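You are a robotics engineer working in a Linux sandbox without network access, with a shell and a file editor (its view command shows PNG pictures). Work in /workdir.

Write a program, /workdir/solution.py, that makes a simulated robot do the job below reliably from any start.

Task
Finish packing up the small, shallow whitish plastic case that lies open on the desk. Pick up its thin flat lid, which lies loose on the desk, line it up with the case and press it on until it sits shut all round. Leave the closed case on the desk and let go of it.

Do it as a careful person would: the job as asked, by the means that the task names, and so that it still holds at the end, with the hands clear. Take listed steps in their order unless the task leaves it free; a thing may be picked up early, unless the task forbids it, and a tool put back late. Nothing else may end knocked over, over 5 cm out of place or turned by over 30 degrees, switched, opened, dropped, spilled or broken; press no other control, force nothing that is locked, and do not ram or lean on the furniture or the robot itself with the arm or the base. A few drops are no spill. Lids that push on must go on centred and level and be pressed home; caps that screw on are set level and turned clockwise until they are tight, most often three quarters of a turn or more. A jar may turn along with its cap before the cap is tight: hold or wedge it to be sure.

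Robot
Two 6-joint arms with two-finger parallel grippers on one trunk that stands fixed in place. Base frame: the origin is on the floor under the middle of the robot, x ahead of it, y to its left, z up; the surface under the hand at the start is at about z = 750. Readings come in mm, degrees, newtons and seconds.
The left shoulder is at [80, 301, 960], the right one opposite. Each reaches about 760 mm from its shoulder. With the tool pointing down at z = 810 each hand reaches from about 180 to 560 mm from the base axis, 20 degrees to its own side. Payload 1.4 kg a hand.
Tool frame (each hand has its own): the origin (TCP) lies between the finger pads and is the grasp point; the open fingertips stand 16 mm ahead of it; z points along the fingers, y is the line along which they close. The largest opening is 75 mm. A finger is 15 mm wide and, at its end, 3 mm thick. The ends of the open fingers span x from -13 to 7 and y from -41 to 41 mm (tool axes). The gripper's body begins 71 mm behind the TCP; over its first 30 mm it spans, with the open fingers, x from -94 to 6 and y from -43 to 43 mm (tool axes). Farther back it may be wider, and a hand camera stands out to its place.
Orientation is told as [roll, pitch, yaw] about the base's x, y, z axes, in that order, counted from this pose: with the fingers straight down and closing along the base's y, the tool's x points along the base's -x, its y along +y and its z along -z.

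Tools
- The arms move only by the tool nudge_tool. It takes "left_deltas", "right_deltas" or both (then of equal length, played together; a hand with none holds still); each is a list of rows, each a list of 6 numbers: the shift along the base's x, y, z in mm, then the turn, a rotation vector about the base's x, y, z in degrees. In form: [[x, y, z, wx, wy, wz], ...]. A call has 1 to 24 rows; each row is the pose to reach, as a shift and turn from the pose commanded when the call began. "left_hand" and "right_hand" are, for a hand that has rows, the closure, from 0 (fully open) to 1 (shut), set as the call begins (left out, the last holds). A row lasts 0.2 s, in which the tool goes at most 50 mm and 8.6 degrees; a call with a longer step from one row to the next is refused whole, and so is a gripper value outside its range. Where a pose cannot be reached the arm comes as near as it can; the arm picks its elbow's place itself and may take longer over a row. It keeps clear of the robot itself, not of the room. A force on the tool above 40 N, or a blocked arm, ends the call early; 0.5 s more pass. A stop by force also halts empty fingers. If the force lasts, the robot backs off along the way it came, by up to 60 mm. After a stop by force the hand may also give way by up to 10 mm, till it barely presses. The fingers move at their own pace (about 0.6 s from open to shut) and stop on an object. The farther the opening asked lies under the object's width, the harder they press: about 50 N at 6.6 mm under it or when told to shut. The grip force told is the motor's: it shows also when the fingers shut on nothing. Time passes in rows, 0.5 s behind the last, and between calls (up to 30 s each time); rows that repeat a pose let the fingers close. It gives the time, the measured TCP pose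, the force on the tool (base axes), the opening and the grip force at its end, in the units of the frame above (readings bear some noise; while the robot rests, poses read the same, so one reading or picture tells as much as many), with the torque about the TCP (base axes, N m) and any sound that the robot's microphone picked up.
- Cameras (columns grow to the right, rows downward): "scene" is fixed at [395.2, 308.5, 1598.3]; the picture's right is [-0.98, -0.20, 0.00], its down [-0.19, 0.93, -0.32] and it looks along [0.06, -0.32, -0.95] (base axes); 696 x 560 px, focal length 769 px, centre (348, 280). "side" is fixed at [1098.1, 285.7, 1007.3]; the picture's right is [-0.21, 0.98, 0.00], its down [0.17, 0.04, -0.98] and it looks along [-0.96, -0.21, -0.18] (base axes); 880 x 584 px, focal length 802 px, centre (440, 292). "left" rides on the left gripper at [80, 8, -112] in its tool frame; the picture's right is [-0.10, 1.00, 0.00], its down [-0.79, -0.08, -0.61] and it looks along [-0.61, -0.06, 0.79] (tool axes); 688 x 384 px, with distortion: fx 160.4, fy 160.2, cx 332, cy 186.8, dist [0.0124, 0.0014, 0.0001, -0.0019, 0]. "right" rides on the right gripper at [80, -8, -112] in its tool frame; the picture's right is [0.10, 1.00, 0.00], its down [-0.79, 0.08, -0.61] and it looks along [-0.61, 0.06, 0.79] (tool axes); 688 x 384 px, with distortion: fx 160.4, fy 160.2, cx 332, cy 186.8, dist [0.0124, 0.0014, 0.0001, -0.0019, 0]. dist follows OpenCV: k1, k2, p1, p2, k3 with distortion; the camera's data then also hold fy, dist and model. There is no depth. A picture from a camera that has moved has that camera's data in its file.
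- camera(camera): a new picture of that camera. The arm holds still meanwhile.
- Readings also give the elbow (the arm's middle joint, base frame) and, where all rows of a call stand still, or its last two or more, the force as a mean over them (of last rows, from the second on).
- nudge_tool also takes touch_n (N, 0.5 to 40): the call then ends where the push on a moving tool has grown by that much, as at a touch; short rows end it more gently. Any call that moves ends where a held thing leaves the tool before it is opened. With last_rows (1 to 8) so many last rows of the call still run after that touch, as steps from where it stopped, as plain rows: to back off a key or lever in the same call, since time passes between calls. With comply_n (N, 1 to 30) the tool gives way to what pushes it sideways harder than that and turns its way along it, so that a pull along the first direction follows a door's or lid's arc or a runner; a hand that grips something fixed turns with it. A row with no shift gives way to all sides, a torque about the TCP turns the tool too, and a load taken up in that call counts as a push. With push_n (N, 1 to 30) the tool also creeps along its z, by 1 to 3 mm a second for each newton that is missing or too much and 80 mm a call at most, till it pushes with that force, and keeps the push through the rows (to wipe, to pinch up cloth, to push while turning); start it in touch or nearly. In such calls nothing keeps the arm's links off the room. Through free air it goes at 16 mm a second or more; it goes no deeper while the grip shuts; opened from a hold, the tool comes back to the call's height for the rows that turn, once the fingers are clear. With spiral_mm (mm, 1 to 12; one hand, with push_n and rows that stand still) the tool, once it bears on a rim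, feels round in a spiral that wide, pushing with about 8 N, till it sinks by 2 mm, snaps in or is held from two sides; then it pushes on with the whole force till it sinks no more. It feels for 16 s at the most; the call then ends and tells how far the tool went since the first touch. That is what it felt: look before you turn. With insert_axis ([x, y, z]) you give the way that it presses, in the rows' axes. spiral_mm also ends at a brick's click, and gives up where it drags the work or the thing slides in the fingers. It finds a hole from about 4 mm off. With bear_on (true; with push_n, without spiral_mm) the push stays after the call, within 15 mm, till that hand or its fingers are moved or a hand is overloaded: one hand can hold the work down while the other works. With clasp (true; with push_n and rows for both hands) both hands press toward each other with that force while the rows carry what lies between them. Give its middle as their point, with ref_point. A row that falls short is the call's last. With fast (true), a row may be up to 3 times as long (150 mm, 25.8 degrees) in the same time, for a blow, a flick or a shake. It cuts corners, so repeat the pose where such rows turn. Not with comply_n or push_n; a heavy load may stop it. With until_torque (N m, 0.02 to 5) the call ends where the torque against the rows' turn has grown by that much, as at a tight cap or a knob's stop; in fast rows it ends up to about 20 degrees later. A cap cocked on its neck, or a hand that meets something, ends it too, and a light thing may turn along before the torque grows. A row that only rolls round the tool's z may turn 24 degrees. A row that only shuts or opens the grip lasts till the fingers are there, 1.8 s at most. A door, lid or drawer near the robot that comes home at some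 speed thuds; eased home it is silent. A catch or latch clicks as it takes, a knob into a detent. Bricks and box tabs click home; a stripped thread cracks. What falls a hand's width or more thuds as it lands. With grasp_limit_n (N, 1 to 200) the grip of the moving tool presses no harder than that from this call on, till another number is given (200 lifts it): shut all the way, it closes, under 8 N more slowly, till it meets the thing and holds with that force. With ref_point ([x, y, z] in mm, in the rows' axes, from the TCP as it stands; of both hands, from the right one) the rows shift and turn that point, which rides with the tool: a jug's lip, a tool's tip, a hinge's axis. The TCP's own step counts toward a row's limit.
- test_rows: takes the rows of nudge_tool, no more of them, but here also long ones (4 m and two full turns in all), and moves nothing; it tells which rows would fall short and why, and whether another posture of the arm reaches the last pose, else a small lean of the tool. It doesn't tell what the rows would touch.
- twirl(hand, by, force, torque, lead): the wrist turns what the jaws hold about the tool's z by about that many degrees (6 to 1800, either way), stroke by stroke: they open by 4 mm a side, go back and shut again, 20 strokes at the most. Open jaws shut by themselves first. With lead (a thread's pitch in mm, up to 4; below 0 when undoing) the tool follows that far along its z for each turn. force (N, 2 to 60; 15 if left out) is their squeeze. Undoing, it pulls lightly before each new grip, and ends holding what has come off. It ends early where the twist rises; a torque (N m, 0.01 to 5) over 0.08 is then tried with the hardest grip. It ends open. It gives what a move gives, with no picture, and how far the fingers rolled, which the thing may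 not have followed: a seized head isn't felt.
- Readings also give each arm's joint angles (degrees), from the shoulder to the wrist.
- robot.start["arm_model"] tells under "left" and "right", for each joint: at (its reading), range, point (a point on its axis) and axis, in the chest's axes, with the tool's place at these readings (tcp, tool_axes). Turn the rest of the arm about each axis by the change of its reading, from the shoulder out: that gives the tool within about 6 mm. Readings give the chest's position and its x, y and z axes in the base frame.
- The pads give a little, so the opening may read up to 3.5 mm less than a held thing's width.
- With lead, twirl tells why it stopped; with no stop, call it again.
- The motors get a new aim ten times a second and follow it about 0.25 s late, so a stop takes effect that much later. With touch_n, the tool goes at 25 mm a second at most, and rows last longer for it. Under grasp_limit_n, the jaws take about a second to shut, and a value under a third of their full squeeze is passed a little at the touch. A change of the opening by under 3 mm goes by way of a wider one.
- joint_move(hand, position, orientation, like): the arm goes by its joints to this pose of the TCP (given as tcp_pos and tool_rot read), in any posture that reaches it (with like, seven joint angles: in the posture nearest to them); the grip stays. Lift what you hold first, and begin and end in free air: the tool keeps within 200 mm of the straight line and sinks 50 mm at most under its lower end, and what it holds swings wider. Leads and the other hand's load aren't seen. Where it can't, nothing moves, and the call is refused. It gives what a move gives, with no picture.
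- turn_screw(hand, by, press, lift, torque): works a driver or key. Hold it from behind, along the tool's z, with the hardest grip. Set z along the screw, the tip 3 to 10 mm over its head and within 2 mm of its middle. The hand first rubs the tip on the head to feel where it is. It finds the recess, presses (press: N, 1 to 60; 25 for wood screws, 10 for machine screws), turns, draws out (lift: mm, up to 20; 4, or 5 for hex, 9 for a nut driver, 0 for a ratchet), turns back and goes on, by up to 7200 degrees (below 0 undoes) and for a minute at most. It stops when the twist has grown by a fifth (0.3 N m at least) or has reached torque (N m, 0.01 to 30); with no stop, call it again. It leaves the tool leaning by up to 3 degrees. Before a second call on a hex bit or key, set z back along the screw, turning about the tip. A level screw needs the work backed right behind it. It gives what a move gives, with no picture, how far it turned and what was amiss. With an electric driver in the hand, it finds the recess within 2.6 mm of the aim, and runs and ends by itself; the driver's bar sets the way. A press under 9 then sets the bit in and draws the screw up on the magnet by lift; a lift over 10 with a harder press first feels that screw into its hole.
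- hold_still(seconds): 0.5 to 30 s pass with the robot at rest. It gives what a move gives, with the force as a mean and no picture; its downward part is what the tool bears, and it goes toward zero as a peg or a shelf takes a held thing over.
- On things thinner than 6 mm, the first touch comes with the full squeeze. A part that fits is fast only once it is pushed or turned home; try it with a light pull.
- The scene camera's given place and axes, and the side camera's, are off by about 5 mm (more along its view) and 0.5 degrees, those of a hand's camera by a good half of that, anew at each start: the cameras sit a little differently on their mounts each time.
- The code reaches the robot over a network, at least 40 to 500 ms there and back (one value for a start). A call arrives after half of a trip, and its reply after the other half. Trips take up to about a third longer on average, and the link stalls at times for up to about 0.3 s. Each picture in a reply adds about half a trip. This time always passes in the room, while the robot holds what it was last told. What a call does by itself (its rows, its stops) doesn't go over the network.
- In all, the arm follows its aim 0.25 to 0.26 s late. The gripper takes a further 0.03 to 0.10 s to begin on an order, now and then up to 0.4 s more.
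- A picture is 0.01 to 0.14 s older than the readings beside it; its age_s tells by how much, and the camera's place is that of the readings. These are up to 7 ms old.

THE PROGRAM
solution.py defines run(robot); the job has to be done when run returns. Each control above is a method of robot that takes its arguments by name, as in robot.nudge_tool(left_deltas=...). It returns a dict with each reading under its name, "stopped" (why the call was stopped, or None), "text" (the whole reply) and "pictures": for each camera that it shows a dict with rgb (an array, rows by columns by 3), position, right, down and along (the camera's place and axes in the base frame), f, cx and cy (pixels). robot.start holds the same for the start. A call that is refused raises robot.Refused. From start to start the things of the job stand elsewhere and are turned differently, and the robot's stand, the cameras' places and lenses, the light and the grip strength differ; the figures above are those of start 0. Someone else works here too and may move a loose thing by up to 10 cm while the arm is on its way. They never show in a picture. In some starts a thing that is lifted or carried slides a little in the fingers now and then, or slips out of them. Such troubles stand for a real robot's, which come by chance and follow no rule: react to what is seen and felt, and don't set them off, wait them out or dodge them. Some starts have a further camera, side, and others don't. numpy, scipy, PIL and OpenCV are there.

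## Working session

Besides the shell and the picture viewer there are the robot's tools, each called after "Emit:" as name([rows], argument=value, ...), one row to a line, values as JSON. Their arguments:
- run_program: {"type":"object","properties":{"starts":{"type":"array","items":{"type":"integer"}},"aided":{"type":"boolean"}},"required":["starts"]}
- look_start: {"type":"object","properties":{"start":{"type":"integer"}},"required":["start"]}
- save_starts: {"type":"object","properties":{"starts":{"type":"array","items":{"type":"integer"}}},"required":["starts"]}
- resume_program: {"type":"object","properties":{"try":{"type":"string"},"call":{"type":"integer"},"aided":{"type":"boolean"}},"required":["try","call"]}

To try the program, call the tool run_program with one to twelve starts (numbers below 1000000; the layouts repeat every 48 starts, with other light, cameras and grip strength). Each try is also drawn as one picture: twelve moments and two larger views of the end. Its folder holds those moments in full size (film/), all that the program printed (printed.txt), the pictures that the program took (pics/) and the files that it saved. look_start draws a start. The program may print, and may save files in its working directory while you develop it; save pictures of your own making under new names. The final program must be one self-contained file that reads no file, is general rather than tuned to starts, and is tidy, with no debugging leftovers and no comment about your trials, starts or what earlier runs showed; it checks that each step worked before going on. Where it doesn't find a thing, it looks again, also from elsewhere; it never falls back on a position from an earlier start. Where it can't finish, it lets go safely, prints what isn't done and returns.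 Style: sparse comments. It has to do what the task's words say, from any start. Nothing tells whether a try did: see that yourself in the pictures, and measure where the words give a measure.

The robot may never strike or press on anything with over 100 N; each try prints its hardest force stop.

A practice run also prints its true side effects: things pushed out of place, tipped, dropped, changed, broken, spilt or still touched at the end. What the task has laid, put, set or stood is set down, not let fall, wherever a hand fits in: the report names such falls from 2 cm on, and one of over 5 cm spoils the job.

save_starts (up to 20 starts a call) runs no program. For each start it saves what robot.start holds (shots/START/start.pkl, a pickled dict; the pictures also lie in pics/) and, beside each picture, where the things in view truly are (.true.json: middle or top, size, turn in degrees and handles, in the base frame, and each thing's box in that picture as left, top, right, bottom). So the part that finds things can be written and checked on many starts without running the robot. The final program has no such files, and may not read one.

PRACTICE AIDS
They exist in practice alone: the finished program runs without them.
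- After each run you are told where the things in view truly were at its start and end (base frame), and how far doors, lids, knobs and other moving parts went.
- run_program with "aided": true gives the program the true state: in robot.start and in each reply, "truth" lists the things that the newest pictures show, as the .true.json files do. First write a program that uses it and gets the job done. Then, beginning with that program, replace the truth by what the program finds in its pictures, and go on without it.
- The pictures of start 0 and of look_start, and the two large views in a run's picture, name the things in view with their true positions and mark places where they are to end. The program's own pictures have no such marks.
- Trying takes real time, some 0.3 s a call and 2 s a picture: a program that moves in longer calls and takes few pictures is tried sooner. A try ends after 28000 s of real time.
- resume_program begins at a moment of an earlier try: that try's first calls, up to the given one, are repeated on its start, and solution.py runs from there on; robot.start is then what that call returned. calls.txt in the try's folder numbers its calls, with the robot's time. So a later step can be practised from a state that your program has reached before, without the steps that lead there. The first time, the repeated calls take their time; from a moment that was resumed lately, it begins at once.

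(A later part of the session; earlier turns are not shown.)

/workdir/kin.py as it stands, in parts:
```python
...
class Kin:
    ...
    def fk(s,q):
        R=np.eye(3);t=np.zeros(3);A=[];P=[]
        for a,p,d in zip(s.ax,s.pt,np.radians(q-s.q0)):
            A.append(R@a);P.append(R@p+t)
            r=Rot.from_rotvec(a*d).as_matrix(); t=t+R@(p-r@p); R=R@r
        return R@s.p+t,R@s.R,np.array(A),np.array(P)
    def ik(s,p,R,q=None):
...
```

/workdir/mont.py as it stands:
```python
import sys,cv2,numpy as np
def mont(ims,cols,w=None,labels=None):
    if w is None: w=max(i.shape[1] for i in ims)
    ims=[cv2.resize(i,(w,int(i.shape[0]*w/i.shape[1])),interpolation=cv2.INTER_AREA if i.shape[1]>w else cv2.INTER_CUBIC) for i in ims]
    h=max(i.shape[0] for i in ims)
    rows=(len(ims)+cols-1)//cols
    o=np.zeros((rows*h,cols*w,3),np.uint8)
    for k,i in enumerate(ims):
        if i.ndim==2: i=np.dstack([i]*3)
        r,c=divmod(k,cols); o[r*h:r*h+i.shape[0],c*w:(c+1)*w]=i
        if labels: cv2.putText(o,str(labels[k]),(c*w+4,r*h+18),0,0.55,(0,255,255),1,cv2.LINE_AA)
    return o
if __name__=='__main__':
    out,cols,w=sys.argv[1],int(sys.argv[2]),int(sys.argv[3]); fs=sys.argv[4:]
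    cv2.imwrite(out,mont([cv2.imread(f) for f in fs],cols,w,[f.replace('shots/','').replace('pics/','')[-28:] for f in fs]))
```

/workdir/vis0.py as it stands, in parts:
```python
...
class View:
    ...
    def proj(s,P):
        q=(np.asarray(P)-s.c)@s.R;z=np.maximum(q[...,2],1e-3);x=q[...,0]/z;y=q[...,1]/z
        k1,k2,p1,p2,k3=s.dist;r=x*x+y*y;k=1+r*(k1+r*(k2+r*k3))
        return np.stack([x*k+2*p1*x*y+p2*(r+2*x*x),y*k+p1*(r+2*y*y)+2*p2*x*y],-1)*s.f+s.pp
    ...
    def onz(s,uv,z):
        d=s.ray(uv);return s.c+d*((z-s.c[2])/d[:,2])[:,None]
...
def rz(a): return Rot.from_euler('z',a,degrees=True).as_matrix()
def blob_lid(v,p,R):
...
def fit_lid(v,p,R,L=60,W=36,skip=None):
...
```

Emit:
run_program(starts=[0,3], aided=true)

```text
start 0: the program ran to its end; ended at 62 s after 74 calls; force stops 0; side effects: none; picture: runs/004_start0/film.png
truly, at the start (base frame, mm): small plastic case middle [579.0, 220.0, 756.0], turned 57.0 degrees; plastic case lid middle [509.0, -14.0, 752.0], turned -135.0 degrees; pen middle [608.0, -184.0, 755.0], turned -65.0 degrees; stubby screwdriver middle [665.0, -113.0, 766.0], turned -25.0 degrees
truly, at the end (base frame, mm): small plastic case middle [579.0, 220.0, 756.0], turned 57.0 degrees; plastic case lid middle [509.0, -14.0, 752.0], turned -135.0 degrees; stubby screwdriver middle [665.0, -113.0, 766.0], turned -25.0 degrees; pen middle [608.0, -184.0, 755.0], turned -65.0 degrees; right control key middle [744.0, -241.0, 775.0], slid to -0.0 (shut 0.0, open 4.0); menu key middle [759.0, -222.0, 775.0], slid to -0.0 (shut 0.0, open 4.0); function key middle [773.0, -203.0, 775.0], slid to -0.0 (shut 0.0, open 4.0); right alt key middle [788.0, -185.0, 775.0], slid to -0.0 (shut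 0.0, open 4.0); right shift key middle [768.0, -241.0, 776.0], slid to -0.0 (shut 0.0, open 4.0); slash key middle [790.0, -213.0, 775.0], slid to -0.0 (shut 0.0, open 4.0); full stop key middle [801.0, -198.0, 775.0], slid to -0.0 (shut 0.0, open 4.0); space key middle [832.0, -128.0, 775.0], slid to -0.0 (shut 0.0, open 4.0); comma key middle [813.0, -183.0, 775.0], slid to -0.0 (shut 0.0, open 4.0); m key middle [825.0, -168.0, 775.0], slid to -0.0 (shut 0.0, open 4.0); n key middle [836.0, -153.0, 775.0], slid to -0.0 (shut 0.0, open 4.0); enter key middle [780.0, -257.0, 776.0], slid to -0.0 (shut 0.0, open 4.0)
truly, parts that move: menu key slides from 0 (shut) to 4 (open) mm: -0 at the start, -0 to -0 on the way, -0 at the end; right control key slides from 0 (shut) to 4 (open) mm: -0 at the start, -0 to -0 on the way, -0 at the end; function key slides from 0 (shut) to 4 (open) mm: -0 at the start, -0 to -0 on the way, -0 at the end; right alt key slides from 0 (shut) to 4 (open) mm: -0 at the start, -0 to -0 on the way, -0 at the end; right shift key slides from 0 (shut) to 4 (open) mm: -0 at the start, -0 to -0 on the way, -0 at the end; slash key slides from 0 (shut) to 4 (open) mm: -0 at the start, -0 to -0 on the way, -0 at the end; space key slides from 0 (shut) to 4 (open) mm: -0 at the start, -0 to -0 on the way, -0 at the end; full stop key slides from 0 (shut) to 4 (open) mm: -0 at the start, -0 to -0 on the way, -0 at the end
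-1.5] op 75.0 0.1 None []
 t 36.0 cmd [520.4 -17.5 833.4] err [-3.4 -1.3 -9.9] [-1.   1.1 -0.3] F [ 2.6  0.9 -2. ] op 75.0 0.1 None []
 t 37.2 cmd [522.4 -17.4 835.8] err [ -4.   -2.  -10.7] [-0.9  1.3 -0.1] F [ 0.2 -0.2 -2.8] op 75.0 0.1 None []
 t 38.3 cmd [524.4 -17.4 838.3] err [-2.2 -0.5 -7.4] [-0.6  0.7 -0.1] F [ 2.7  2.9 -0.9] op 75.0 0.0 None []
 t 39.5 cmd [522.4 -17.4 835.8] err [-0.6 -0.4 -5.1] [-0.5  0.4  0.1] F [ 1.4  0.8 -0.7] op 75.0 0.0 None []
 t 40.5 cmd [520.4 -17.5 833.4] err [ 0.2  0.5 -3.1] [-0.1  0.2  0.2] F [ 1.6  1.4 -0.5] op 75.0 0.0 None []
 t 41.8 cmd [518.4 -17.6 831. ] err [ 0.3 -0.2 -4.4] [0.1 0.1 0.2] F [2.  0.4 0.3] op 75.0 0.1 None []
 t 42.8 cmd [516.4 -17.7 828.6] err [ 1.8 -0.6 -2.3] [ 0.  -0.3  0.2] F [ 0.3 -0.2 -1.4] op 75.0 0.1 None []
 t 44.0 cmd [514.4 -17.9 826.2] err [ 1.8 -0.6 -0.5] [ 0.3 -0.2  0.1] F [4.1 0.5 0.2] op 75.0 0.1 None []
 t 45.1 cmd [512.4 -18.  823.8] err [ 1.5 -0.7  1.3] [ 0.3 -0.1  0.4] F [2.8 2.4 1.7] op 75.0 0.1 None []
 t 46.4 cmd [510.4 -18.2 821.5] err [ 1.3 -0.1  2.1] [ 0.4 -0.2  0.2] F [ 0.9 -0.1  0. ] op 75.0 0.0 None []
 t 47.4 cmd [508.3 -18.4 819.1] err [ 2.3 -0.2  3.4] [ 0.5 -0.4  0.1] F [3.  0.4 0.9] op 75.0 0.0 None []
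 t 48.6 cmd [506.3 -18.6 816.8] err [ 1.1 -0.2  4.2] [ 0.5 -0.2  0. ] F [1.8 0.3 0.1] op 75.0 0.2 None []
 t 50.1 cmd [504.2 -18.8 814.5] err [ 0.8 -1.2  3. ] [ 0.4 -0.2  0.1] F [-9.1 -5.6  0.1] op 75.0 0.1 None []
 t 51.3 cmd [502.2 -19.  812.2] err [ 2.3 -0.2  5.4] [ 0.7 -0.6  0.3] F [ 0.6 -0.1  1.5] op 75.0 0.0 None []
 t 52.4 cmd [500.1 -19.2 809.9] err [ 2.4 -0.5  6.4] [ 0.4 -0.5  0.3] F [-1.2 -1.8  1.6] op 75.0 0.0 None []
 t 53.6 cmd [498.  -19.5 807.7] err [3.  0.5 6.4] [ 0.6 -0.6  0.1] F [ 0.7 -0.2  0.9] op 75.0 0.1 None []
 t 54.7 cmd [495.9 -19.8 805.5] err [2.8 1.  6.5] [ 0.6 -0.8  0.1] F [-2.1 -1.4  0.9] op 75.0 0.0 None []
 t 55.9 cmd [493.9 -20.1 803.2] err [ 0.6 -0.7  4.4] [ 0.3 -0.4  0.2] F [-8.6 -5.9  0.8] op 75.0 0.1 None []
 t 57.0 cmd [491.8 -20.4 801.1] err [1.  0.1 5.5] [ 0.6 -0.6  0.1] F [-5.  -3.6  0.6] op 75.0 0.0 None []
 t 58.2 cmd [489.7 -20.7 798.9] err [3.  0.6 6.8] [ 0.8 -0.8  0.3] F [ 0.3 -0.6  1.1] op 75.0 0.0 None []
 t 59.2 cmd [487.6 -21.  796.7] err [ 0.9 -0.5  5.2] [ 0.3 -0.4  0.2] F [-7.2 -4.6  1.5] op 75.0 0.1 None []
 t 60.5 cmd [485.5 -21.3 794.6] err [2.2 0.  6.3] [ 0.6 -0.6  0. ] F [-2.1 -1.7  1.1] op 75.0 0.1 None []
 t 61.5 cmd [483.4 -21.7 792.4] err [1.7 0.4 5.9] [ 0.4 -0.6  0.3] F [-1.8 -2.1  1.5] op 75.0 0.0 None []

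start 3: the program ran to its end; ended at 63 s after 74 calls; force stops 0; side effects: none; picture: runs/004_start3/film.png
truly, at the start (base frame, mm): small plastic case middle [610.0, 42.0, 756.0], turned -137.0 degrees; plastic case lid middle [474.0, -49.0, 752.0], turned -135.0 degrees; pen middle [573.0, -219.0, 755.0], turned -65.0 degrees; stubby screwdriver middle [629.0, -148.0, 766.0], turned -25.0 degrees
truly, at the end (base frame, mm): small plastic case middle [610.0, 42.0, 756.0], turned -137.0 degrees; plastic case lid middle [474.0, -49.0, 752.0], turned -135.0 degrees; stubby screwdriver middle [629.0, -148.0, 766.0], turned -25.0 degrees; pen middle [573.0, -219.0, 755.0], turned -65.0 degrees; menu key middle [723.0, -258.0, 775.0], slid to -0.0 (shut 0.0, open 4.0); right control key middle [709.0, -276.0, 775.0], slid to -0.0 (shut 0.0, open 4.0); function key middle [738.0, -239.0, 775.0], slid to -0.0 (shut 0.0, open 4.0); right alt key middle [752.0, -220.0, 775.0], slid to -0.0 (shut 0.0, open 4.0); right shift key middle [732.0, -277.0, 776.0], slid to -0.0 (shut 0.0, open 4.0); slash key middle [754.0, -249.0, 775.0], slid to -0.0 (shut 0.0, open 4.0); full stop key middle [766.0, -234.0, 775.0], slid to -0.0 (shut 0.0, open 4.0); space key middle [796.0, -164.0, 775.0], slid to -0.0 (shut 0.0, open 4.0); comma key middle [778.0, -219.0, 775.0], slid to -0.0 (shut 0.0, open 4.0); m key middle [789.0, -204.0, 775.0], slid to -0.0 (shut 0.0, open 4.0); n key middle [801.0, -189.0, 775.0], slid to -0.0 (shut 0.0, open 4.0); enter key middle [744.0, -292.0, 776.0], slid to -0.0 (shut 0.0, open 4.0)
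truly, parts that move: menu key slides from 0 (shut) to 4 (open) mm: -0 at the start, -0 to -0 on the way, -0 at the end; function key slides from 0 (shut) to 4 (open) mm: -0 at the start, -0 to -0 on the way, -0 at the end; right control key slides from 0 (shut) to 4 (open) mm: -0 at the start, -0 to -0 on the way, -0 at the end; right alt key slides from 0 (shut) to 4 (open) mm: -0 at the start, -0 to -0 on the way, -0 at the end; right shift key slides from 0 (shut) to 4 (open) mm: -0 at the start, -0 to -0 on the way, -0 at the end; slash key slides from 0 (shut) to 4 (open) mm: -0 at the start, -0 to -0 on the way, -0 at the end; space key slides from 0 (shut) to 4 (open) mm: -0 at the start, -0 to -0 on the way, -0 at the end; full stop key slides from 0 (shut) to 4 (open) mm: -0 at the start, -0 to -0 on the way, -0 at the end
] F [ 1.4  1.  -1.3] op 75.0 0.1 None []
 t 36.9 cmd [485.6 -51.7 832.1] err [-4.2 -1.4 -8.3] [-0.7  1.  -0.3] F [ 2.4  1.8 -1.3] op 75.0 0.1 None []
 t 38.2 cmd [487.7 -51.5 834.4] err [-4.7 -1.5 -8.2] [-0.7  1.  -0.2] F [ 0.8  1.  -2.2] op 75.0 0.0 None []
 t 39.3 cmd [489.7 -51.3 836.7] err [-4.3 -1.  -8.8] [-0.9  1.  -0. ] F [ 1.2  1.4 -1.6] op 75.0 0.0 None []
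 t 40.6 cmd [487.7 -51.5 834.4] err [-2.6 -0.8 -6.1] [-0.6  0.7  0.1] F [-0.6  0.7 -0.4] op 75.0 0.1 None []
 t 41.6 cmd [485.6 -51.7 832.1] err [-1.5 -0.4 -4.2] [-0.3  0.5  0.1] F [-5.7 -3.1 -1.1] op 75.0 0.0 None []
 t 42.9 cmd [483.6 -51.9 829.9] err [ 0.5  0.2 -1.7] [0.1 0.1 0.3] F [3.3 1.  1.3] op 75.0 0.0 None []
 t 44.0 cmd [481.6 -52.1 827.6] err [ 1.4  0.5 -0.3] [ 0.1 -0.3  0. ] F [2.9 0.8 0.4] op 75.0 0.0 None []
 t 45.4 cmd [479.5 -52.4 825.4] err [ 1.8 -0.1  0.8] [ 0.2 -0.2  0.3] F [1.3 0.1 0.9] op 75.0 0.1 None []
 t 46.5 cmd [477.5 -52.6 823.2] err [ 2.7 -0.5  2.1] [ 0.3 -0.4  0. ] F [1.6 0.2 0.5] op 75.0 0.0 None []
 t 47.8 cmd [475.4 -52.9 821. ] err [ 2.7 -0.5  2.8] [ 0.4 -0.5 -0.1] F [ 0.6 -0.8  0.1] op 75.0 0.0 None []
 t 48.8 cmd [473.4 -53.2 818.8] err [ 2.1 -0.1  3.2] [ 0.5 -0.5  0.2] F [-1.  -1.4  1.5] op 75.0 0.0 None []
 t 50.1 cmd [471.3 -53.5 816.6] err [2.4 0.2 4.7] [ 0.4 -0.8  0.1] F [-0.5 -0.9  0.3] op 75.0 0.1 None []
 t 51.2 cmd [469.2 -53.8 814.5] err [4.2 0.4 6.1] [ 0.7 -1.   0.2] F [-0.5 -1.3  1.8] op 75.0 0.0 None []
 t 52.5 cmd [467.1 -54.1 812.4] err [3.8 0.5 6.3] [ 0.6 -1.1 -0. ] F [-1.3 -2.3  2.1] op 75.0 0.0 None []
 t 53.5 cmd [465.  -54.5 810.3] err [ 2.4 -0.7  5.1] [ 0.3 -0.6  0.2] F [-2.9 -2.   0.4] op 75.0 0.0 None []
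 t 54.8 cmd [463.  -54.8 808.2] err [2.9 0.5 6.8] [ 0.8 -0.7 -0. ] F [ 0.1 -0.1  1.4] op 75.0 0.1 None []
 t 55.9 cmd [460.9 -55.2 806.1] err [3.3 1.3 6.2] [ 0.7 -0.8  0.3] F [-1.6 -1.6  1.1] op 75.0 0.1 None []
 t 57.1 cmd [458.8 -55.6 804.1] err [3.5 1.  6. ] [ 0.7 -0.7  0.1] F [-0.4 -0.9  0.9] op 75.0 0.1 None []
 t 58.2 cmd [456.6 -56.  802. ] err [4.5 1.8 7. ] [ 0.9 -0.9  0.4] F [-0.6  0.7  1.4] op 75.0 0.1 None []
 t 59.4 cmd [454.5 -56.4 800. ] err [3.  1.  5.2] [ 0.7 -0.8  0.2] F [-1.4 -1.7  1.1] op 75.0 0.1 None []
 t 60.5 cmd [452.4 -56.8 798. ] err [3.6 0.9 5.7] [ 0.7 -0.8  0. ] F [ 0.8 -0.2  0.8] op 75.0 0.1 None []
 t 61.7 cmd [450.3 -57.3 796. ] err [3.7 1.3 6.2] [ 0.8 -0.9  0.2] F [-0.1 -0.5  1. ] op 75.0 0.0 None []
 t 62.8 cmd [448.2 -57.7 794.1] err [3.1 0.6 4.8] [ 0.6 -0.7  0. ] F [-1.5 -1.7  1.7] op 75.0 0.1 None []
```

```bash
cd /workdir; python3 - <<'E'
import pickle
from vis0 import *
np.set_printoptions(precision=2,suppress=True,linewidth=150)
for run,p0 in (('004_start0',[509,-14,755.]),('004_start3',[474,-49,755.])):
    rec=pickle.load(open(f'runs/{run}/rec.pkl','rb'))
    if run.endswith('0'):
        for i,(q,qm,qr) in enumerate(rec):
            if i>=8 and i<46: print(i,round(q[0]-rec[0][0][0],2),qm-q)
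    print(rec[0][1]-rec[0][2])
    p0=np.array(p0)
    for tag,cam,p,R,o in pickle.load(open(f'runs/{run}/log.pkl','rb')):
        v=View(o['pictures'][cam]);RR=rz(45)
        p1=blob_lid(v,p0,RR)
        a,b,e=fit_lid(v,p1,RR)
        print(tag,p,(a-p0).round(1),np.degrees(Rot.from_matrix(b@RR.T).as_rotvec()).round(1),round(e,2),(v.onz(v.proj(a),755)[0]-p0)[:2])
E
```

```text
8 1.2 [-0.12 -0.88  0.26 -0.24 -0.19 -0.13]
9 1.35 [-0.04 -0.99  0.74 -0.49 -0.1  -0.37]
10 1.5 [-0.09 -1.    0.73 -0.53 -0.24 -0.34]
11 1.35 [-0.05 -0.68  0.4   0.05 -0.11 -0.13]
12 1.2 [ 0.04 -0.38  0.07  0.21  0.14  0.06]
13 1.05 [ 0.12 -0.19 -0.    0.35  0.3   0.23]
14 0.9 [ 0.15 -0.07  0.2  -0.08  0.27  0.11]
15 0.75 [ 0.23  0.06  0.37 -0.34  0.49  0.29]
16 0.6 [ 0.25  0.23  0.46 -0.23  0.57  0.23]
17 0.45 [ 0.13  0.38  0.63 -0.07  0.18  0.2 ]
18 0.3 [ 0.27  0.48  0.54 -0.06  0.44  0.26]
19 0.15 [ 0.18  0.37  0.67 -0.51  0.44  0.44]
20 0.0 [ 0.27  0.56  0.49 -0.02  0.46  0.43]
21 -0.15 [ 0.26  0.62 -0.37  0.32  0.57  0.22]
22 -0.3 [ 0.12  0.8  -0.09 -0.04  0.09  0.04]
23 -0.45 [ 0.27  0.96 -0.16  0.29  0.45  0.36]
24 -0.6 [ 0.15  0.86 -0.02  0.08  0.23  0.22]
25 -0.75 [ 0.22  1.06 -0.42  0.63  0.4   0.39]
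26 -0.9 [ 0.19  0.95 -0.11  0.14  0.28  0.18]
27 -1.05 [ 0.17  1.08 -0.14  0.41  0.41  0.26]
28 -1.2 [ 0.21  1.13 -0.17  0.46  0.55  0.35]
29 -1.35 [0.1  1.1  0.02 0.46 0.23 0.11]
30 -1.5 [ 0.14  0.73  0.13 -0.03  0.26  0.13]
31 -1.35 [ 0.06  0.67 -0.19  0.08  0.17 -0.14]
32 -1.2 [ 0.02  0.52 -0.28 -0.02 -0.08 -0.11]
33 -1.05 [-0.08  0.39  0.31 -0.64 -0.22 -0.16]
34 -0.9 [-0.13  0.28  0.08 -0.54 -0.03 -0.32]
35 -0.75 [-0.22  0.03  0.16 -0.51 -0.27 -0.18]
36 -0.6 [-0.24 -0.03 -0.19  0.06 -0.44 -0.45]
37 -0.45 [-0.18 -0.24  0.05 -0.18 -0.36 -0.25]
38 -0.3 [-0.22 -0.36  0.02 -0.24 -0.29 -0.23]
39 -0.15 [-0.19 -0.53  0.11 -0.03 -0.37 -0.09]
40 0.0 [-0.26 -0.54  0.38 -0.16 -0.39 -0.21]
41 0.15 [-0.28 -0.73  0.27 -0.34 -0.5  -0.4 ]
42 0.3 [-0.23 -0.68 -0.1   0.15 -0.26 -0.41]
43 0.45 [-0.21 -0.59 -0.23  0.02 -0.33 -0.24]
44 0.6 [-0.1  -0.73 -0.   -0.2  -0.13 -0.16]
45 0.75 [-0.15 -0.81  0.57 -0.26 -0.2  -0.28]
[ 0.   -0.09  0.07 -0.06 -0.07 -0.03]
10 [484.4 -21.4 797.8] [ 5.5  0.5 -1.6] [-2.2 -0.7  2.5] 0.11 [ 4.03 -0.68]
12 [487.4 -21.1 799.4] [ 6.4 -0.1 -1.6] [-2.1 -0.8  2.7] 0.12 [ 4.98 -1.34]
14 [490.9 -20.1 800.7] [ 7.5 -1.1 -1.7] [-1.7 -0.6  2.5] 0.12 [ 5.97 -2.42]
16 [493.6 -20.3 801.3] [ 7.8 -1.2 -1.4] [-1.5 -0.5  2.3] 0.16 [ 6.57 -2.26]
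18 [495.9 -20.3 803. ] [ 7.8 -1.7 -1.3] [-1.9 -0.4  2.2] 0.11 [ 6.71 -2.64]
20 [499.9 -19.7 807. ] [ 8.3 -1.7 -1.8] [-1.5 -0.6  2.3] 0.12 [ 6.82 -3.06]
22 [506.7 -18.3 812.5] [ 8.3 -2.3 -1.5] [-1.8 -0.5  2.4] 0.11 [ 7.25 -3.37]
24 [509.9 -18.5 816.1] [ 8.6 -2.4 -1.6] [-2.  -0.7  2.2] 0.19 [ 7.5  -3.57]
26 [513.9 -18.  820.4] [ 8.8 -2.8 -1.6] [-2.  -0.8  2.4] 0.11 [ 7.75 -4.01]
28 [517.  -18.8 823.5] [ 8.8 -3.  -1.7] [-1.7 -0.6  2.1] 0.1 [ 7.76 -4.22]
30 [522.2 -17.9 830.9] [ 8.9 -3.3 -1.7] [-2.  -0.7  2.1] 0.12 [ 8.   -4.51]
32 [520.6 -17.  830.3] [ 7.9 -2.1 -1.7] [-2.2 -0.8  2.4] 0.14 [ 6.95 -3.32]
34 [518.2 -18.3 826.3] [ 7.3 -1.2 -1.9] [-2.  -1.   2.3] 0.09 [ 6.23 -2.55]
36 [513.9 -18.7 825.1] [ 7.1 -0.8 -2.2] [-1.9 -0.5  2.4] 0.11 [ 5.78 -2.35]
38 [510.6 -18.6 822.5] [ 6.8 -0.5 -2.3] [-1.8 -0.5  2.5] 0.11 [ 5.3  -2.21]
40 [505.  -20.  817.5] [ 6.6 -0.2 -2.4] [-1.3 -0.3  2.5] 0.12 [ 4.97 -1.94]
42 [502.5 -19.7 816.3] [ 6.4 -0.3 -2.3] [-2.  -0.8  2.5] 0.12 [ 4.77 -1.9 ]
44 [498.7 -18.8 812. ] [ 6.5 -0.1 -2. ] [-2.  -0.5  2.4] 0.14 [ 4.98 -1.55]
46 [492.8 -20.3 806.6] [ 6.5  0.1 -2. ] [-1.9 -0.8  2.7] 0.12 [ 4.8  -1.38]
48 [488.5 -21.5 801.9] [ 5.8  0.5 -1.9] [-1.4 -0.2  2.6] 0.11 [ 4.21 -0.93]
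50 [485.1 -21.3 798.3] [ 5.1  0.6 -1.6] [-1.8 -0.8  2.7] 0.16 [ 3.74 -0.56]
[ 0.02 -0.05  0.06 -0.05  0.05  0.11]
10 [450.3 -56.9 799.8] [ 1.3 -3.8  0.9] [-1.1  0.9 -0.6] 0.14 [ 1.99 -3.11]
12 [451.7 -58.  799.5] [ 1.8 -4.6  0.8] [-0.9  1.2 -0.6] 0.15 [ 2.47 -3.97]
14 [455.  -56.3 800.8] [ 2.2 -5.4  1.2] [-0.4  1.5 -0.7] 0.19 [ 3.17 -4.56]
16 [458.1 -56.3 803. ] [ 2.4 -5.3  1.1] [-1.   1.3 -0.6] 0.12 [ 3.34 -4.42]
18 [461.8 -55.3 805.1] [ 2.6 -5.3  1. ] [-1.   1.  -0.7] 0.13 [ 3.39 -4.59]
20 [465.4 -55.3 806.3] [ 2.4 -5.4  1.2] [-0.6  1.4 -0.5] 0.11 [ 3.29 -4.48]
22 [468.2 -54.7 809. ] [ 2.6 -5.1  1.3] [-0.8  1.  -0.7] 0.1 [ 3.49 -4.21]
24 [473.6 -53.7 814.6] [ 2.4 -5.2  1. ] [-0.7  1.3 -0.7] 0.14 [ 3.07 -4.43]
26 [477.  -53.6 818.1] [ 2.5 -5.4  1.4] [-1.3  1.  -0.7] 0.09 [ 3.28 -4.44]
28 [481.4 -53.1 823.8] [ 2.5 -5.2  1.1] [-0.7  1.2 -0.6] 0.14 [ 3.07 -4.46]
30 [485.4 -52.3 827.9] [ 2.1 -5.   0.9] [-0.8  1.2 -0.5] 0.13 [ 2.57 -4.4 ]
32 [484.1 -52.1 827.9] [ 1.6 -4.4  1. ] [-0.9  1.  -0.6] 0.13 [ 2.17 -3.71]
34 [483.  -51.6 827.3] [ 0.9 -3.6  0.6] [-1.   1.1 -0.4] 0.11 [ 1.18 -3.23]
36 [480.2 -53.1 825.3] [ 0.9 -3.7  0.6] [-0.9  1.2 -0.6] 0.13 [ 1.24 -3.26]
38 [475.5 -53.3 822. ] [ 0.8 -3.6  0.4] [-0.9  1.1 -0.5] 0.12 [ 1.08 -3.29]
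40 [473.4 -53.4 820.6] [ 0.5 -3.7  0.7] [-1.3  1.1 -0.6] 0.1 [ 0.91 -3.19]
42 [467.4 -55.2 815.4] [ 0.9 -3.6  0.5] [-0.9  1.  -0.4] 0.1 [ 1.25 -3.19]
44 [464.2 -53.9 812.3] [ 1.1 -3.6  0.5] [-0.5  1.3 -0.3] 0.11 [ 1.44 -3.19]
46 [461.1 -54.2 809. ] [ 0.9 -4.   0.8] [-1.   1.5 -0.4] 0.12 [ 1.52 -3.37]
48 [456.  -55.9 803.7] [ 1.2 -4.   0.8] [-0.9  1.4 -0.4] 0.12 [ 1.85 -3.38]
50 [451.3 -57.1 798.9] [ 1.2 -3.9  0.7] [-0.9  1.2 -0.5] 0.17 [ 1.79 -3.29]
```

```bash
cd /workdir; cat > lib1.py <<'E'
import sys; sys.path.insert(0,'/workdir')
import numpy as np, pickle, os, json
from scipy.spatial.transform import Rotation as Rot
from kin import Kin
from vis0 import *
np.set_printoptions(precision=2,suppress=True,linewidth=200)
R0=np.diag([-1.,1,-1])
def pose(az,tilt,roll=0):
    return rz(az)@Rot.from_euler('y',-tilt,degrees=True).as_matrix()@rz(roll)@R0
def rv(R): return np.degrees(Rot.from_matrix(R).as_rotvec())
def mat(w): return Rot.from_rotvec(np.radians(w)).as_matrix()
LOG=[];REC=[];LF=open('log.txt','w')
def log(*a): print(*a,file=LF,flush=True)
class Arm:
    def __init__(s,robot,hand):
        s.r=robot;s.h=hand;s.k=Kin(pickle.load(open('/workdir/shots/0/start.pkl','rb')) if 'arm_model' not in robot.start else robot.start,hand);s.take(robot.start);s.cp,s.cR=s.p.copy(),s.R.copy();s.qc=s.q.copy()
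    def take(s,o):
        s.o=o;s.p=np.array(o[s.h+'_tcp_pos']);s.R=Rot.from_euler('xyz',o[s.h+'_tool_rot'],degrees=True).as_matrix()@R0
        s.f=np.array(o.get(s.h+'_mean force',o[s.h+'_force']));s.q=s.k.ik(s.p,s.R,np.array(o[s.h+'_joint angles'])[s.k.idx])[0]
    def play(s,poses,grip=None,tag='',**kw):
        rows=[list(map(float,np.r_[p-s.cp,rv(R@s.cR.T)])) for p,R in poses]
        a={s.h+'_deltas':rows}
        if grip is not None:a[s.h+'_hand']=grip
        o=s.r.nudge_tool(**a,**kw);s.take(o);s.cp,s.cR=poses[-1];s.qc=s.k.ik(s.cp,s.cR,s.q)[0]
        REC.append((s.h,s.qc,s.q,o))
        log(tag,'t',o['time'],'p',s.p,'err',(s.p-s.cp).round(1),'dq',s.q-s.qc,'F',s.f,'op',o[s.h+'_opening'],o[s.h+'_grip_force'],o['stopped'] or '',[l for l in o['text'].split('\n') if 'sound' in l or 'click' in l] or '')
        return o
    def go(s,p,R=None,step=30,hold=1,**kw):
        R=s.cR if R is None else R
        d=np.array(p)-s.cp;w=rv(R@s.cR.T)
        n=int(max(1,np.ceil(max(np.linalg.norm(d)/step,np.linalg.norm(w)/7))))
        return s.play([(s.cp+d*min(1,(i+1)/n),mat(w*min(1,(i+1)/n))@s.cR) for i in range(n+hold)],**kw)
    def goq(s,qs,**kw): return s.play([s.k.fk(q)[:2] for q in qs],**kw)
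    def shot(s,cam=None,tag=''):
        o=s.r.camera(camera=cam or s.h);LOG.append((tag,cam or s.h,s.p,s.R,o));return View(o['pictures'][cam or s.h])
def save():
    pickle.dump(LOG,open('log.pkl','wb'));pickle.dump(REC,open('rec.pkl','wb'))
def truth(o,name):
    for t in o['truth']:
        if t['name']==name:return t
E
cat > e3.py <<'E'
TIP=np.array([5,0,16.])
def run(robot):
    lid=truth(robot.start,'plastic case lid')
    a=Arm(robot,'right');G=pose(0,25)
    lp=np.r_[lid['centre'][:2],755.];lR=rz(45)
    def goto(h,**kw):
        R=lR@G;a.go(lp+lR@[0,0,h]-R@TIP,R,**kw)
    def see(blob=False):
        nonlocal lp,lR
        v=a.shot()
        if blob: lp=blob_lid(v,lp,lR)
        lp,lR,e=fit_lid(v,lp,lR)
        log('  tip in lid',lR.T@(a.p+a.R@TIP-lp),rv(lR.T@a.R@G.T),round(e,2))
    goto(80);goto(40,grip=.25);see(True);goto(30);see(True)
    # dither trials
    R=lR@G;q,_=a.k.ik(lp+lR@[0,0,25]-R@TIP,R,a.q)
    D=np.array([.3,1.1,.8,.7,.6,.5])
    rng=np.random.default_rng(0)
    for mode in range(4):
      for rep in range(4):
        qq=q+rng.normal(0,.4,6)
        i=np.arange(22)
        if mode==0: w=(-1.)**i*np.linspace(2,0,22)
        if mode==1: w=(-1.)**(i//2)*np.linspace(1.3,0.1,22)
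        if mode==2: w=(-1.)**i*np.linspace(1.3,.2,22)
        if mode==3: w=(-1.)**i[:10]*np.linspace(1.8,0,10)
        a.goq([qq+D*x for x in w]+[qq,qq],tag=f'm{mode}')
    goto(15);see(True)
    for h in (5,0,-5,-10,-15,-20,-30,-45,-60,-45,-30,-20): 
        goto(h,hold=2,tag=str(h))
        if h in(-15,-60): a.shot();a.shot('side')
    save()
E
cat lib1.py e3.py > solution.py
```

```text
(no output)
```

Emit:
run_program(starts=[0], aided=true)

```text
start 0: the program crashed; ended at 6 s after 6 calls; force stops 0; side effects: none; picture: runs/005_start0/film.png
truly, at the start (base frame, mm): small plastic case middle [579.0, 220.0, 756.0], turned 57.0 degrees; plastic case lid middle [509.0, -14.0, 752.0], turned -135.0 degrees; pen middle [608.0, -184.0, 755.0], turned -65.0 degrees; stubby screwdriver middle [665.0, -113.0, 766.0], turned -25.0 degrees
truly, at the end (base frame, mm): small plastic case middle [579.0, 220.0, 756.0], turned 57.0 degrees; plastic case lid middle [509.0, -14.0, 752.0], turned -135.0 degrees; stubby screwdriver middle [665.0, -113.0, 766.0], turned -25.0 degrees; pen middle [608.0, -184.0, 755.0], turned -65.0 degrees; menu key middle [759.0, -222.0, 775.0], slid to -0.0 (shut 0.0, open 4.0); function key middle [773.0, -203.0, 775.0], slid to -0.0 (shut 0.0, open 4.0); right control key middle [744.0, -241.0, 775.0], slid to -0.0 (shut 0.0, open 4.0); right alt key middle [788.0, -185.0, 775.0], slid to -0.0 (shut 0.0, open 4.0); space key middle [832.0, -128.0, 775.0], slid to -0.0 (shut 0.0, open 4.0); right shift key middle [768.0, -241.0, 776.0], slid to -0.0 (shut 0.0, open 4.0); slash key middle [790.0, -213.0, 775.0], slid to -0.0 (shut 0.0, open 4.0); full stop key middle [801.0, -198.0, 775.0], slid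 to -0.0 (shut 0.0, open 4.0); comma key middle [813.0, -183.0, 775.0], slid to -0.0 (shut 0.0, open 4.0); m key middle [825.0, -168.0, 775.0], slid to -0.0 (shut 0.0, open 4.0); n key middle [836.0, -153.0, 775.0], slid to -0.0 (shut 0.0, open 4.0); b key middle [848.0, -138.0, 775.0], slid to -0.0 (shut 0.0, open 4.0)
truly, parts that move: menu key slides from 0 (shut) to 4 (open) mm: -0 at the start, -0 to -0 on the way, -0 at the end; function key slides from 0 (shut) to 4 (open) mm: -0 at the start, -0 to -0 on the way, -0 at the end; right control key slides from 0 (shut) to 4 (open) mm: -0 at the start, -0 to -0 on the way, -0 at the end; right alt key slides from 0 (shut) to 4 (open) mm: -0 at the start, -0 to -0 on the way, -0 at the end; space key slides from 0 (shut) to 4 (open) mm: -0 at the start, -0 to -0 on the way, -0 at the end; right shift key slides from 0 (shut) to 4 (open) mm: -0 at the start, -0 to -0 on the way, -0 at the end; slash key slides from 0 (shut) to 4 (open) mm: -0 at the start, -0 to -0 on the way, -0 at the end; full stop key slides from 0 (shut) to 4 (open) mm: -0 at the start, -0 to -0 on the way, -0 at the end
Traceback (most recent call last):
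  File "solution.py", line 67, in run
    a.goq([qq+D*x for x in w]+[qq,qq],tag=f'm{mode}')
    ~~~~~^^^^^^^^^^^^^^^^^^^^^^^^^^^^^^^^^^^^^^^^^^^^
  File "solution.py", line 33, in goq
    def goq(s,qs,**kw): return s.play([s.k.fk(q)[:2] for q in qs],**kw)
                               ~~~~~~^^^^^^^^^^^^^^^^^^^^^^^^^^^^^^^^^^
  File "solution.py", line 24, in play
    o=s.r.nudge_tool(**a,**kw);s.take(o);s.cp,s.cR=poses[-1];s.qc=s.k.ik(s.cp,s.cR,s.q)[0]
Refused: row 2 steps farther than a row can; nothing moved
```

```bash
cd /workdir; cat runs/005_start0/log.txt
```

```text
 t 2.5 p [505.1 -14.5 853.7] err [-2.3  1.1  2.1] dq [ 0.34 -0.34  0.1   0.34  0.5   0.57] F [-5.2 -1.9 -0.8] op 75.0 0.2  
 t 3.8 p [509.4 -13.  819.8] err [2.  2.6 8.2] dq [ 0.28 -0.44 -0.97  0.78  0.56  0.22] F [-0.3  0.3  2. ] op 56.1 0.1  
  tip in lid [-1.33  6.64 50.3 ] [ 0.98 -1.48 -2.49] 0.11
 t 5.4 p [511.2 -14.9 802.2] err [-4.3  1.8  2.5] dq [ 0.38 -1.02  1.37 -0.49  0.05  0.55] F [-6.1 -3.   0.9] op 56.1 0.1  
  tip in lid [-1.83  3.91 32.43] [ 0.53  0.01 -0.16] 0.13
```

```bash
cd /workdir; python3 - <<'E'
s=open('e3.py').read()
s=s.replace("tag=f'm{mode}')","tag=f'm{mode}',fast=True)").replace("[0,0,25]","[0,0,45]").replace("linspace(2,0,22)","linspace(1.5,0,22)").replace("w=(-1.)**i[:10]*np.linspace(1.8,0,10)","w=(-1.)**i*np.linspace(1.,0,22);D=D*[1,1,-1,-1,1,1]")
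s=s.replace("        qq=q+","        D=np.abs(D);qq=q+")
open('e3.py','w').write(s)
E
cat lib1.py e3.py > solution.py
```

```text
(no output)
```

Emit:
run_program(starts=[0], aided=true)

```text
start 0: the program ran to its end; ended at 110 s after 39 calls; force stops 0; side effects: none; picture: runs/006_start0/film.png
truly, at the start (base frame, mm): small plastic case middle [579.0, 220.0, 756.0], turned 57.0 degrees; plastic case lid middle [509.0, -14.0, 752.0], turned -135.0 degrees; pen middle [608.0, -184.0, 755.0], turned -65.0 degrees; stubby screwdriver middle [665.0, -113.0, 766.0], turned -25.0 degrees
truly, at the end (base frame, mm): small plastic case middle [579.0, 220.0, 756.0], turned 57.0 degrees; plastic case lid middle [509.0, -14.0, 752.0], turned -135.0 degrees; stubby screwdriver middle [665.0, -113.0, 766.0], turned -25.0 degrees; pen middle [608.0, -184.0, 755.0], turned -65.0 degrees; menu key middle [759.0, -222.0, 775.0], slid to -0.0 (shut 0.0, open 4.0); function key middle [773.0, -203.0, 775.0], slid to -0.0 (shut 0.0, open 4.0); right control key middle [744.0, -241.0, 775.0], slid to -0.0 (shut 0.0, open 4.0); right alt key middle [788.0, -185.0, 775.0], slid to -0.0 (shut 0.0, open 4.0); space key middle [832.0, -128.0, 775.0], slid to -0.0 (shut 0.0, open 4.0); slash key middle [790.0, -213.0, 775.0], slid to -0.0 (shut 0.0, open 4.0); right shift key middle [768.0, -241.0, 776.0], slid to -0.0 (shut 0.0, open 4.0); full stop key middle [801.0, -198.0, 775.0], slid to -0.0 (shut 0.0, open 4.0); comma key middle [813.0, -183.0, 775.0], slid to -0.0 (shut 0.0, open 4.0); m key middle [825.0, -168.0, 775.0], slid to -0.0 (shut 0.0, open 4.0); n key middle [836.0, -153.0, 775.0], slid to -0.0 (shut 0.0, open 4.0); b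 key middle [848.0, -138.0, 775.0], slid to -0.0 (shut 0.0, open 4.0)
truly, parts that move: menu key slides from 0 (shut) to 4 (open) mm: -0 at the start, -0 to -0 on the way, -0 at the end; function key slides from 0 (shut) to 4 (open) mm: -0 at the start, -0 to -0 on the way, -0 at the end; right control key slides from 0 (shut) to 4 (open) mm: -0 at the start, -0 to -0 on the way, -0 at the end; right alt key slides from 0 (shut) to 4 (open) mm: -0 at the start, -0 to -0 on the way, -0 at the end; right shift key slides from 0 (shut) to 4 (open) mm: -0 at the start, -0 to -0 on the way, -0 at the end; space key slides from 0 (shut) to 4 (open) mm: -0 at the start, -0 to -0 on the way, -0 at the end; slash key slides from 0 (shut) to 4 (open) mm: -0 at the start, -0 to -0 on the way, -0 at the end; full stop key slides from 0 (shut) to 4 (open) mm: -0 at the start, -0 to -0 on the way, -0 at the end
```

```bash
cd /workdir; cat runs/006_start0/log.txt
```

```text
 t 2.5 p [504.7 -15.1 854.2] err [-2.7  0.5  2.6] dq [ 0.34 -0.46  0.18  0.47  0.58  0.48] F [-8.1 -3.3 -2.5] op 75.0 0.2  
 t 3.7 p [509.2 -13.2 819.7] err [1.8 2.4 8.1] dq [ 0.18 -0.55 -0.74  0.6   0.29  0.32] F [-0.1  0.4  2. ] op 56.1 0.1  
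  tip in lid [-1.49  6.83 50.17] [ 1.09 -1.61 -2.57] 0.12
 t 5.3 p [511.7 -14.9 803.3] err [-3.8  1.9  3.6] dq [ 0.33 -0.96  1.01 -0.18 -0.04  0.63] F [-6.  -2.8  1. ] op 56.1 0.1  
  tip in lid [-1.29  3.75 33.55] [ 0.74  0.01 -0.2 ] 0.11
m0 t 11.3 p [514.4 -16.  814.8] err [ 1.2 -0.3  0.9] dq [-0.06  0.06 -0.29  0.13  0.09 -0.05] F [1.77 1.24 0.72] op 56.1 0.1  
m0 t 16.8 p [515.5  -9.5 816.3] err [1.3 0.3 2.9] dq [ 0.02 -0.29 -0.03 -0.09  0.18 -0.03] F [-6.56 -4.25  0.26] op 56.1 0.0  
m0 t 22.2 p [523.6 -21.  819.1] err [ 0.8 -0.1  0.5] dq [-0.04  0.22 -0.55  0.41  0.02 -0.17] F [-2.69 -2.   -0.56] op 56.1 0.1  
m0 t 27.7 p [509.9 -17.2 808.8] err [-1.2 -1.6 -2. ] dq [-0.05  0.15  0.09  0.26  0.04 -0.25] F [-3.26 -2.37 -1.41] op 56.1 0.1  
m1 t 33.1 p [515.  -12.4 817.2] err [-0.4 -1.4  0.7] dq [-0.03 -0.35  0.48 -0.13  0.2  -0.05] F [-0.4 -0.8  0.4] op 56.1 0.0  
m1 t 38.6 p [516.4 -19.5 814.6] err [-0.4  0.  -1.1] dq [ 0.04 -0.12  0.5  -0.49  0.08  0.02] F [ 1.2 -0.2  0.4] op 56.1 0.0  
m1 t 44.0 p [511.5 -18.7 809.6] err [-0.3 -0.1 -3.5] dq [-0.01  0.31  0.2  -0.38 -0.06 -0.01] F [2.2 2.1 0.2] op 56.1 0.1  
m1 t 49.5 p [510.7 -14.4 811.7] err [-1.4 -1.2  0.1] dq [ 0.04 -0.35  0.58 -0.08  0.22 -0.  ] F [-3.8 -2.7 -0.8] op 56.1 0.0  
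m2 t 55.0 p [509.5 -12.1 808. ] err [-1.7 -1.9 -1.8] dq [-0.06 -0.18  0.69 -0.18  0.05 -0.05] F [ 0.8  0.8 -0.2] op 56.1 0.1  
m2 t 60.4 p [512.6 -19.9 811.6] err [-2.3  0.4 -0.7] dq [ 0.19 -0.29  0.68 -0.27  0.11  0.11] F [-7.9 -4.7 -0.4] op 56.1 0.1  
m2 t 65.9 p [513.8 -19.5 810.8] err [-0.9 -0.9 -4.8] dq [-0.    0.24  0.63 -0.65  0.08 -0.05] F [ 3.6  2.4 -1.1] op 56.1 0.0  
m2 t 71.3 p [511.5 -12.6 806.1] err [-1.  -2.2 -3.5] dq [-0.13  0.12  0.51 -0.22  0.01 -0.18] F [ 4.4  3.  -1.5] op 56.1 0.0  
m3 t 76.8 p [508.9 -14.2 810.3] err [-2.6 -1.7 -3.5] dq [-0.01  0.09  0.49  0.08 -0.06 -0.14] F [-3.21 -2.15 -0.3 ] op 56.1 0.1  
m3 t 82.2 p [512.9 -16.9 806.4] err [-0.8 -0.5 -1.1] dq [-0.   -0.03  0.29 -0.13 -0.    0.04] F [1.22 0.65 0.04] op 56.1 0.1  
m3 t 87.7 p [512.3 -21.1 808.2] err [-1.  -0.1 -2.7] dq [ 0.08  0.08  0.45 -0.41  0.05 -0.15] F [-0.1   0.07 -0.1 ] op 56.1 0.1  
m3 t 93.1 p [515.4 -16.9 809.9] err [-0.6 -0.3 -0.5] dq [-0.06 -0.25  0.61 -0.48 -0.21  0.01] F [1.92 0.94 0.03] op 56.1 0.1  
 t 94.2 p [517.7 -15.  791.7] err [2.3 2.  6.8] dq [ 0.02 -0.62 -0.25  0.05 -0.01  0.33] F [-1.9 -1.5  0.7] op 56.1 0.1  
  tip in lid [ 2.58 -3.53 21.88] [-0.06 -0.82 -0.55] 0.2
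5 t 95.8 p [515.3 -14.4 781.6] err [1.5 0.5 6.8] dq [-0.04 -0.96  0.41 -0.22  0.05  0.22] F [2.2  0.78 1.74] op 56.1 0.0  
0 t 97.1 p [516.  -14.3 778.3] err [2.2 0.8 8.5] dq [-0.06 -1.06  0.21 -0.02  0.01  0.22] F [-1.86 -1.4   1.91] op 56.1 0.1  
-5 t 98.3 p [515.6 -14.2 771.5] err [1.7 1.1 6.7] dq [-0.02 -0.75 -0.01  0.1  -0.01  0.23] F [-0.7  -0.6   1.54] op 56.1 0.0  
-10 t 99.6 p [516.1 -14.  768.5] err [2.1 1.4 8.7] dq [-0.01 -0.84 -0.32  0.51 -0.01  0.24] F [-0.98 -0.71  2.59] op 56.1 0.1  
-15 t 100.8 p [516.3 -14.1 768.2] err [ 2.3  1.5 13.4] dq [-0.01 -1.31 -0.56  1.22 -0.01  0.23] F [-4.39 -2.88  4.09] op 56.1 0.0  
-20 t 102.5 p [516.5 -14.5 768. ] err [ 2.4  1.3 18.2] dq [-0.04 -1.84 -0.7   1.88  0.02  0.3 ] F [-2.85 -1.48  6.28] op 56.1 0.0  
-30 t 103.8 p [516.4 -14.1 767.3] err [ 2.2  2.  27.5] dq [ 0.05 -2.85 -0.99  3.18  0.05  0.38] F [-9.32 -6.57  9.37] op 56.1 0.0  
-45 t 105.0 p [516.6 -14.1 766.5] err [ 2.2  2.5 41.7] dq [-0.03 -4.5  -1.26  5.1  -0.35  0.4 ] F [-9.91 -6.19 14.75] op 56.1 0.1  
-60 t 106.3 p [516.4 -14.  765.9] err [ 1.8  3.1 56.1] dq [ 0.06 -6.28 -1.33  7.03 -0.29  0.47] F [-13.08  -8.22  20.08] op 56.1 0.1  
-45 t 108.0 p [516.7 -14.7 766.4] err [ 2.3  1.9 41.6] dq [-0.09 -4.45 -1.35  5.24 -0.35  0.34] F [-6.49 -3.88 14.27] op 56.1 0.1  
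-30 t 109.2 p [516.5 -14.1 767.4] err [ 2.3  2.  27.6] dq [-0.09 -2.83 -1.06  3.23 -0.37  0.35] F [-2.92 -1.79  9.28] op 56.1 0.0  
-20 t 110.4 p [516.5 -14.1 767.8] err [ 2.4  1.7 18. ] dq [-0.13 -1.75 -0.82  1.92 -0.43  0.22] F [-1.6  -1.31  5.45] op 56.1 0.1  
```

```bash
cd /workdir; cat > vw.py <<'E'
import pickle,sys,cv2,numpy as np
from mont import mont
from vis0 import View
run=sys.argv[1]; L=pickle.load(open(f'runs/{run}/log.pkl','rb'))
idx=eval(sys.argv[2]) if len(sys.argv)>2 else range(len(L))
cols=int(sys.argv[3]) if len(sys.argv)>3 else 4
ims=[];lab=[]
for i in idx:
    tag,cam,p,R,o=L[i]; v=View(o['pictures'][cam]); P=p+R@[5,0,16]; u=v.proj(P)
    r=int(v.f[0]*60/((P-v.c)@v.R[:,2]))
    c=cv2.getRectSubPix(np.ascontiguousarray(v.rgb[...,::-1]),(2*r,2*r),tuple(map(float,u.round()+.5)))
    ims.append(np.clip(c*1.3,0,255).astype(np.uint8));lab.append(f'{i} {tag}')
cv2.imwrite('v/c.png',mont(ims,cols,int(sys.argv[4]) if len(sys.argv)>4 else 400,lab))
E
python3 vw.py 006_start0 "range(3,7)"
```

```text
(no output)
```

View /workdir/v/c.png

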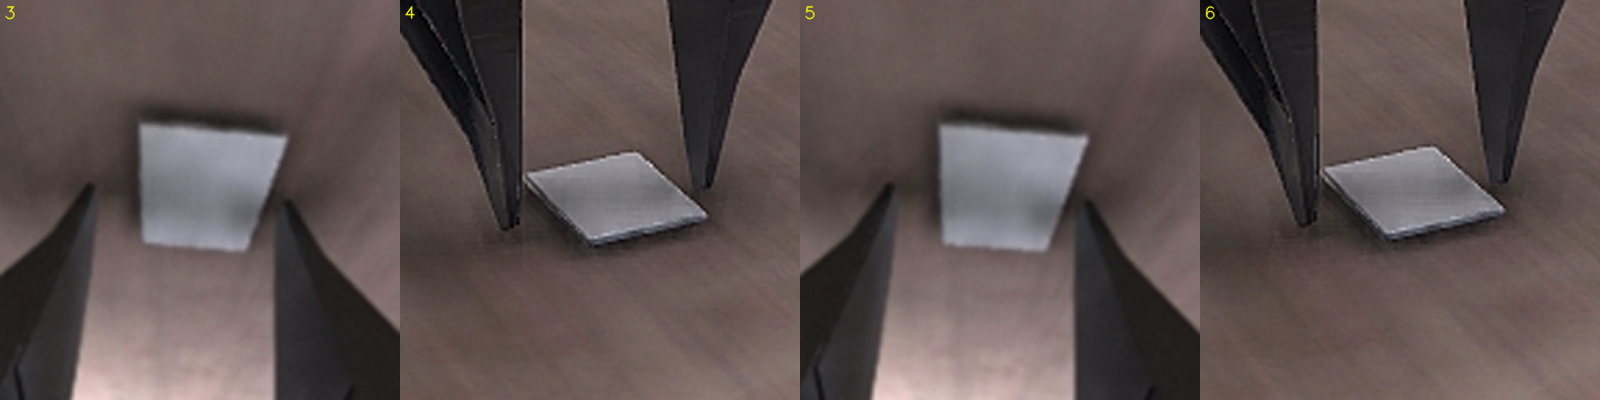

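```bash
cd /workdir
cat > e4.py <<'E'
TIP=np.array([5,0,16.])
def run(robot):
    lid=truth(robot.start,'plastic case lid')
    a=Arm(robot,'right');G=pose(0,25)
    lp=np.r_[lid['centre'][:2],755.];lR=rz(45)
    def goto(h,off=0,**kw):
        R=lR@G;a.go(lp+lR@[0,0,h]-R@TIP+off,R,**kw)
    def see(blob=False):
        nonlocal lp,lR
        v=a.shot()
        if blob: lp=blob_lid(v,lp,lR)
        lp,lR,e=fit_lid(v,lp,lR)
        log('  tip in lid',lR.T@(a.p+a.R@TIP-lp),rv(lR.T@a.R@G.T),round(e,2))
    goto(80);goto(40,grip=.25);see(True);goto(20);see(True);goto(5);see(True)
    off=(a.cp-a.p)*[1,1,0]
    goto(-15,off,step=5,hold=2);see()
    a.go(a.cp,hold=6,grip=1,grasp_limit_n=20);see();a.shot('side')
    goto(40,off,step=8);a.shot();a.shot('side')
    a.go(a.cp+[0,0,100])
    a.go([720,0,960],pose(35,105));a.shot('side');a.shot()
    a.go([720,0,960],pose(35,45));a.shot('side');a.shot()
    a.go([720,0,960],pose(35,60,90));a.shot('side');a.shot()
    save()
E
cat lib1.py e4.py > solution.py
```

```text
(no output)
```

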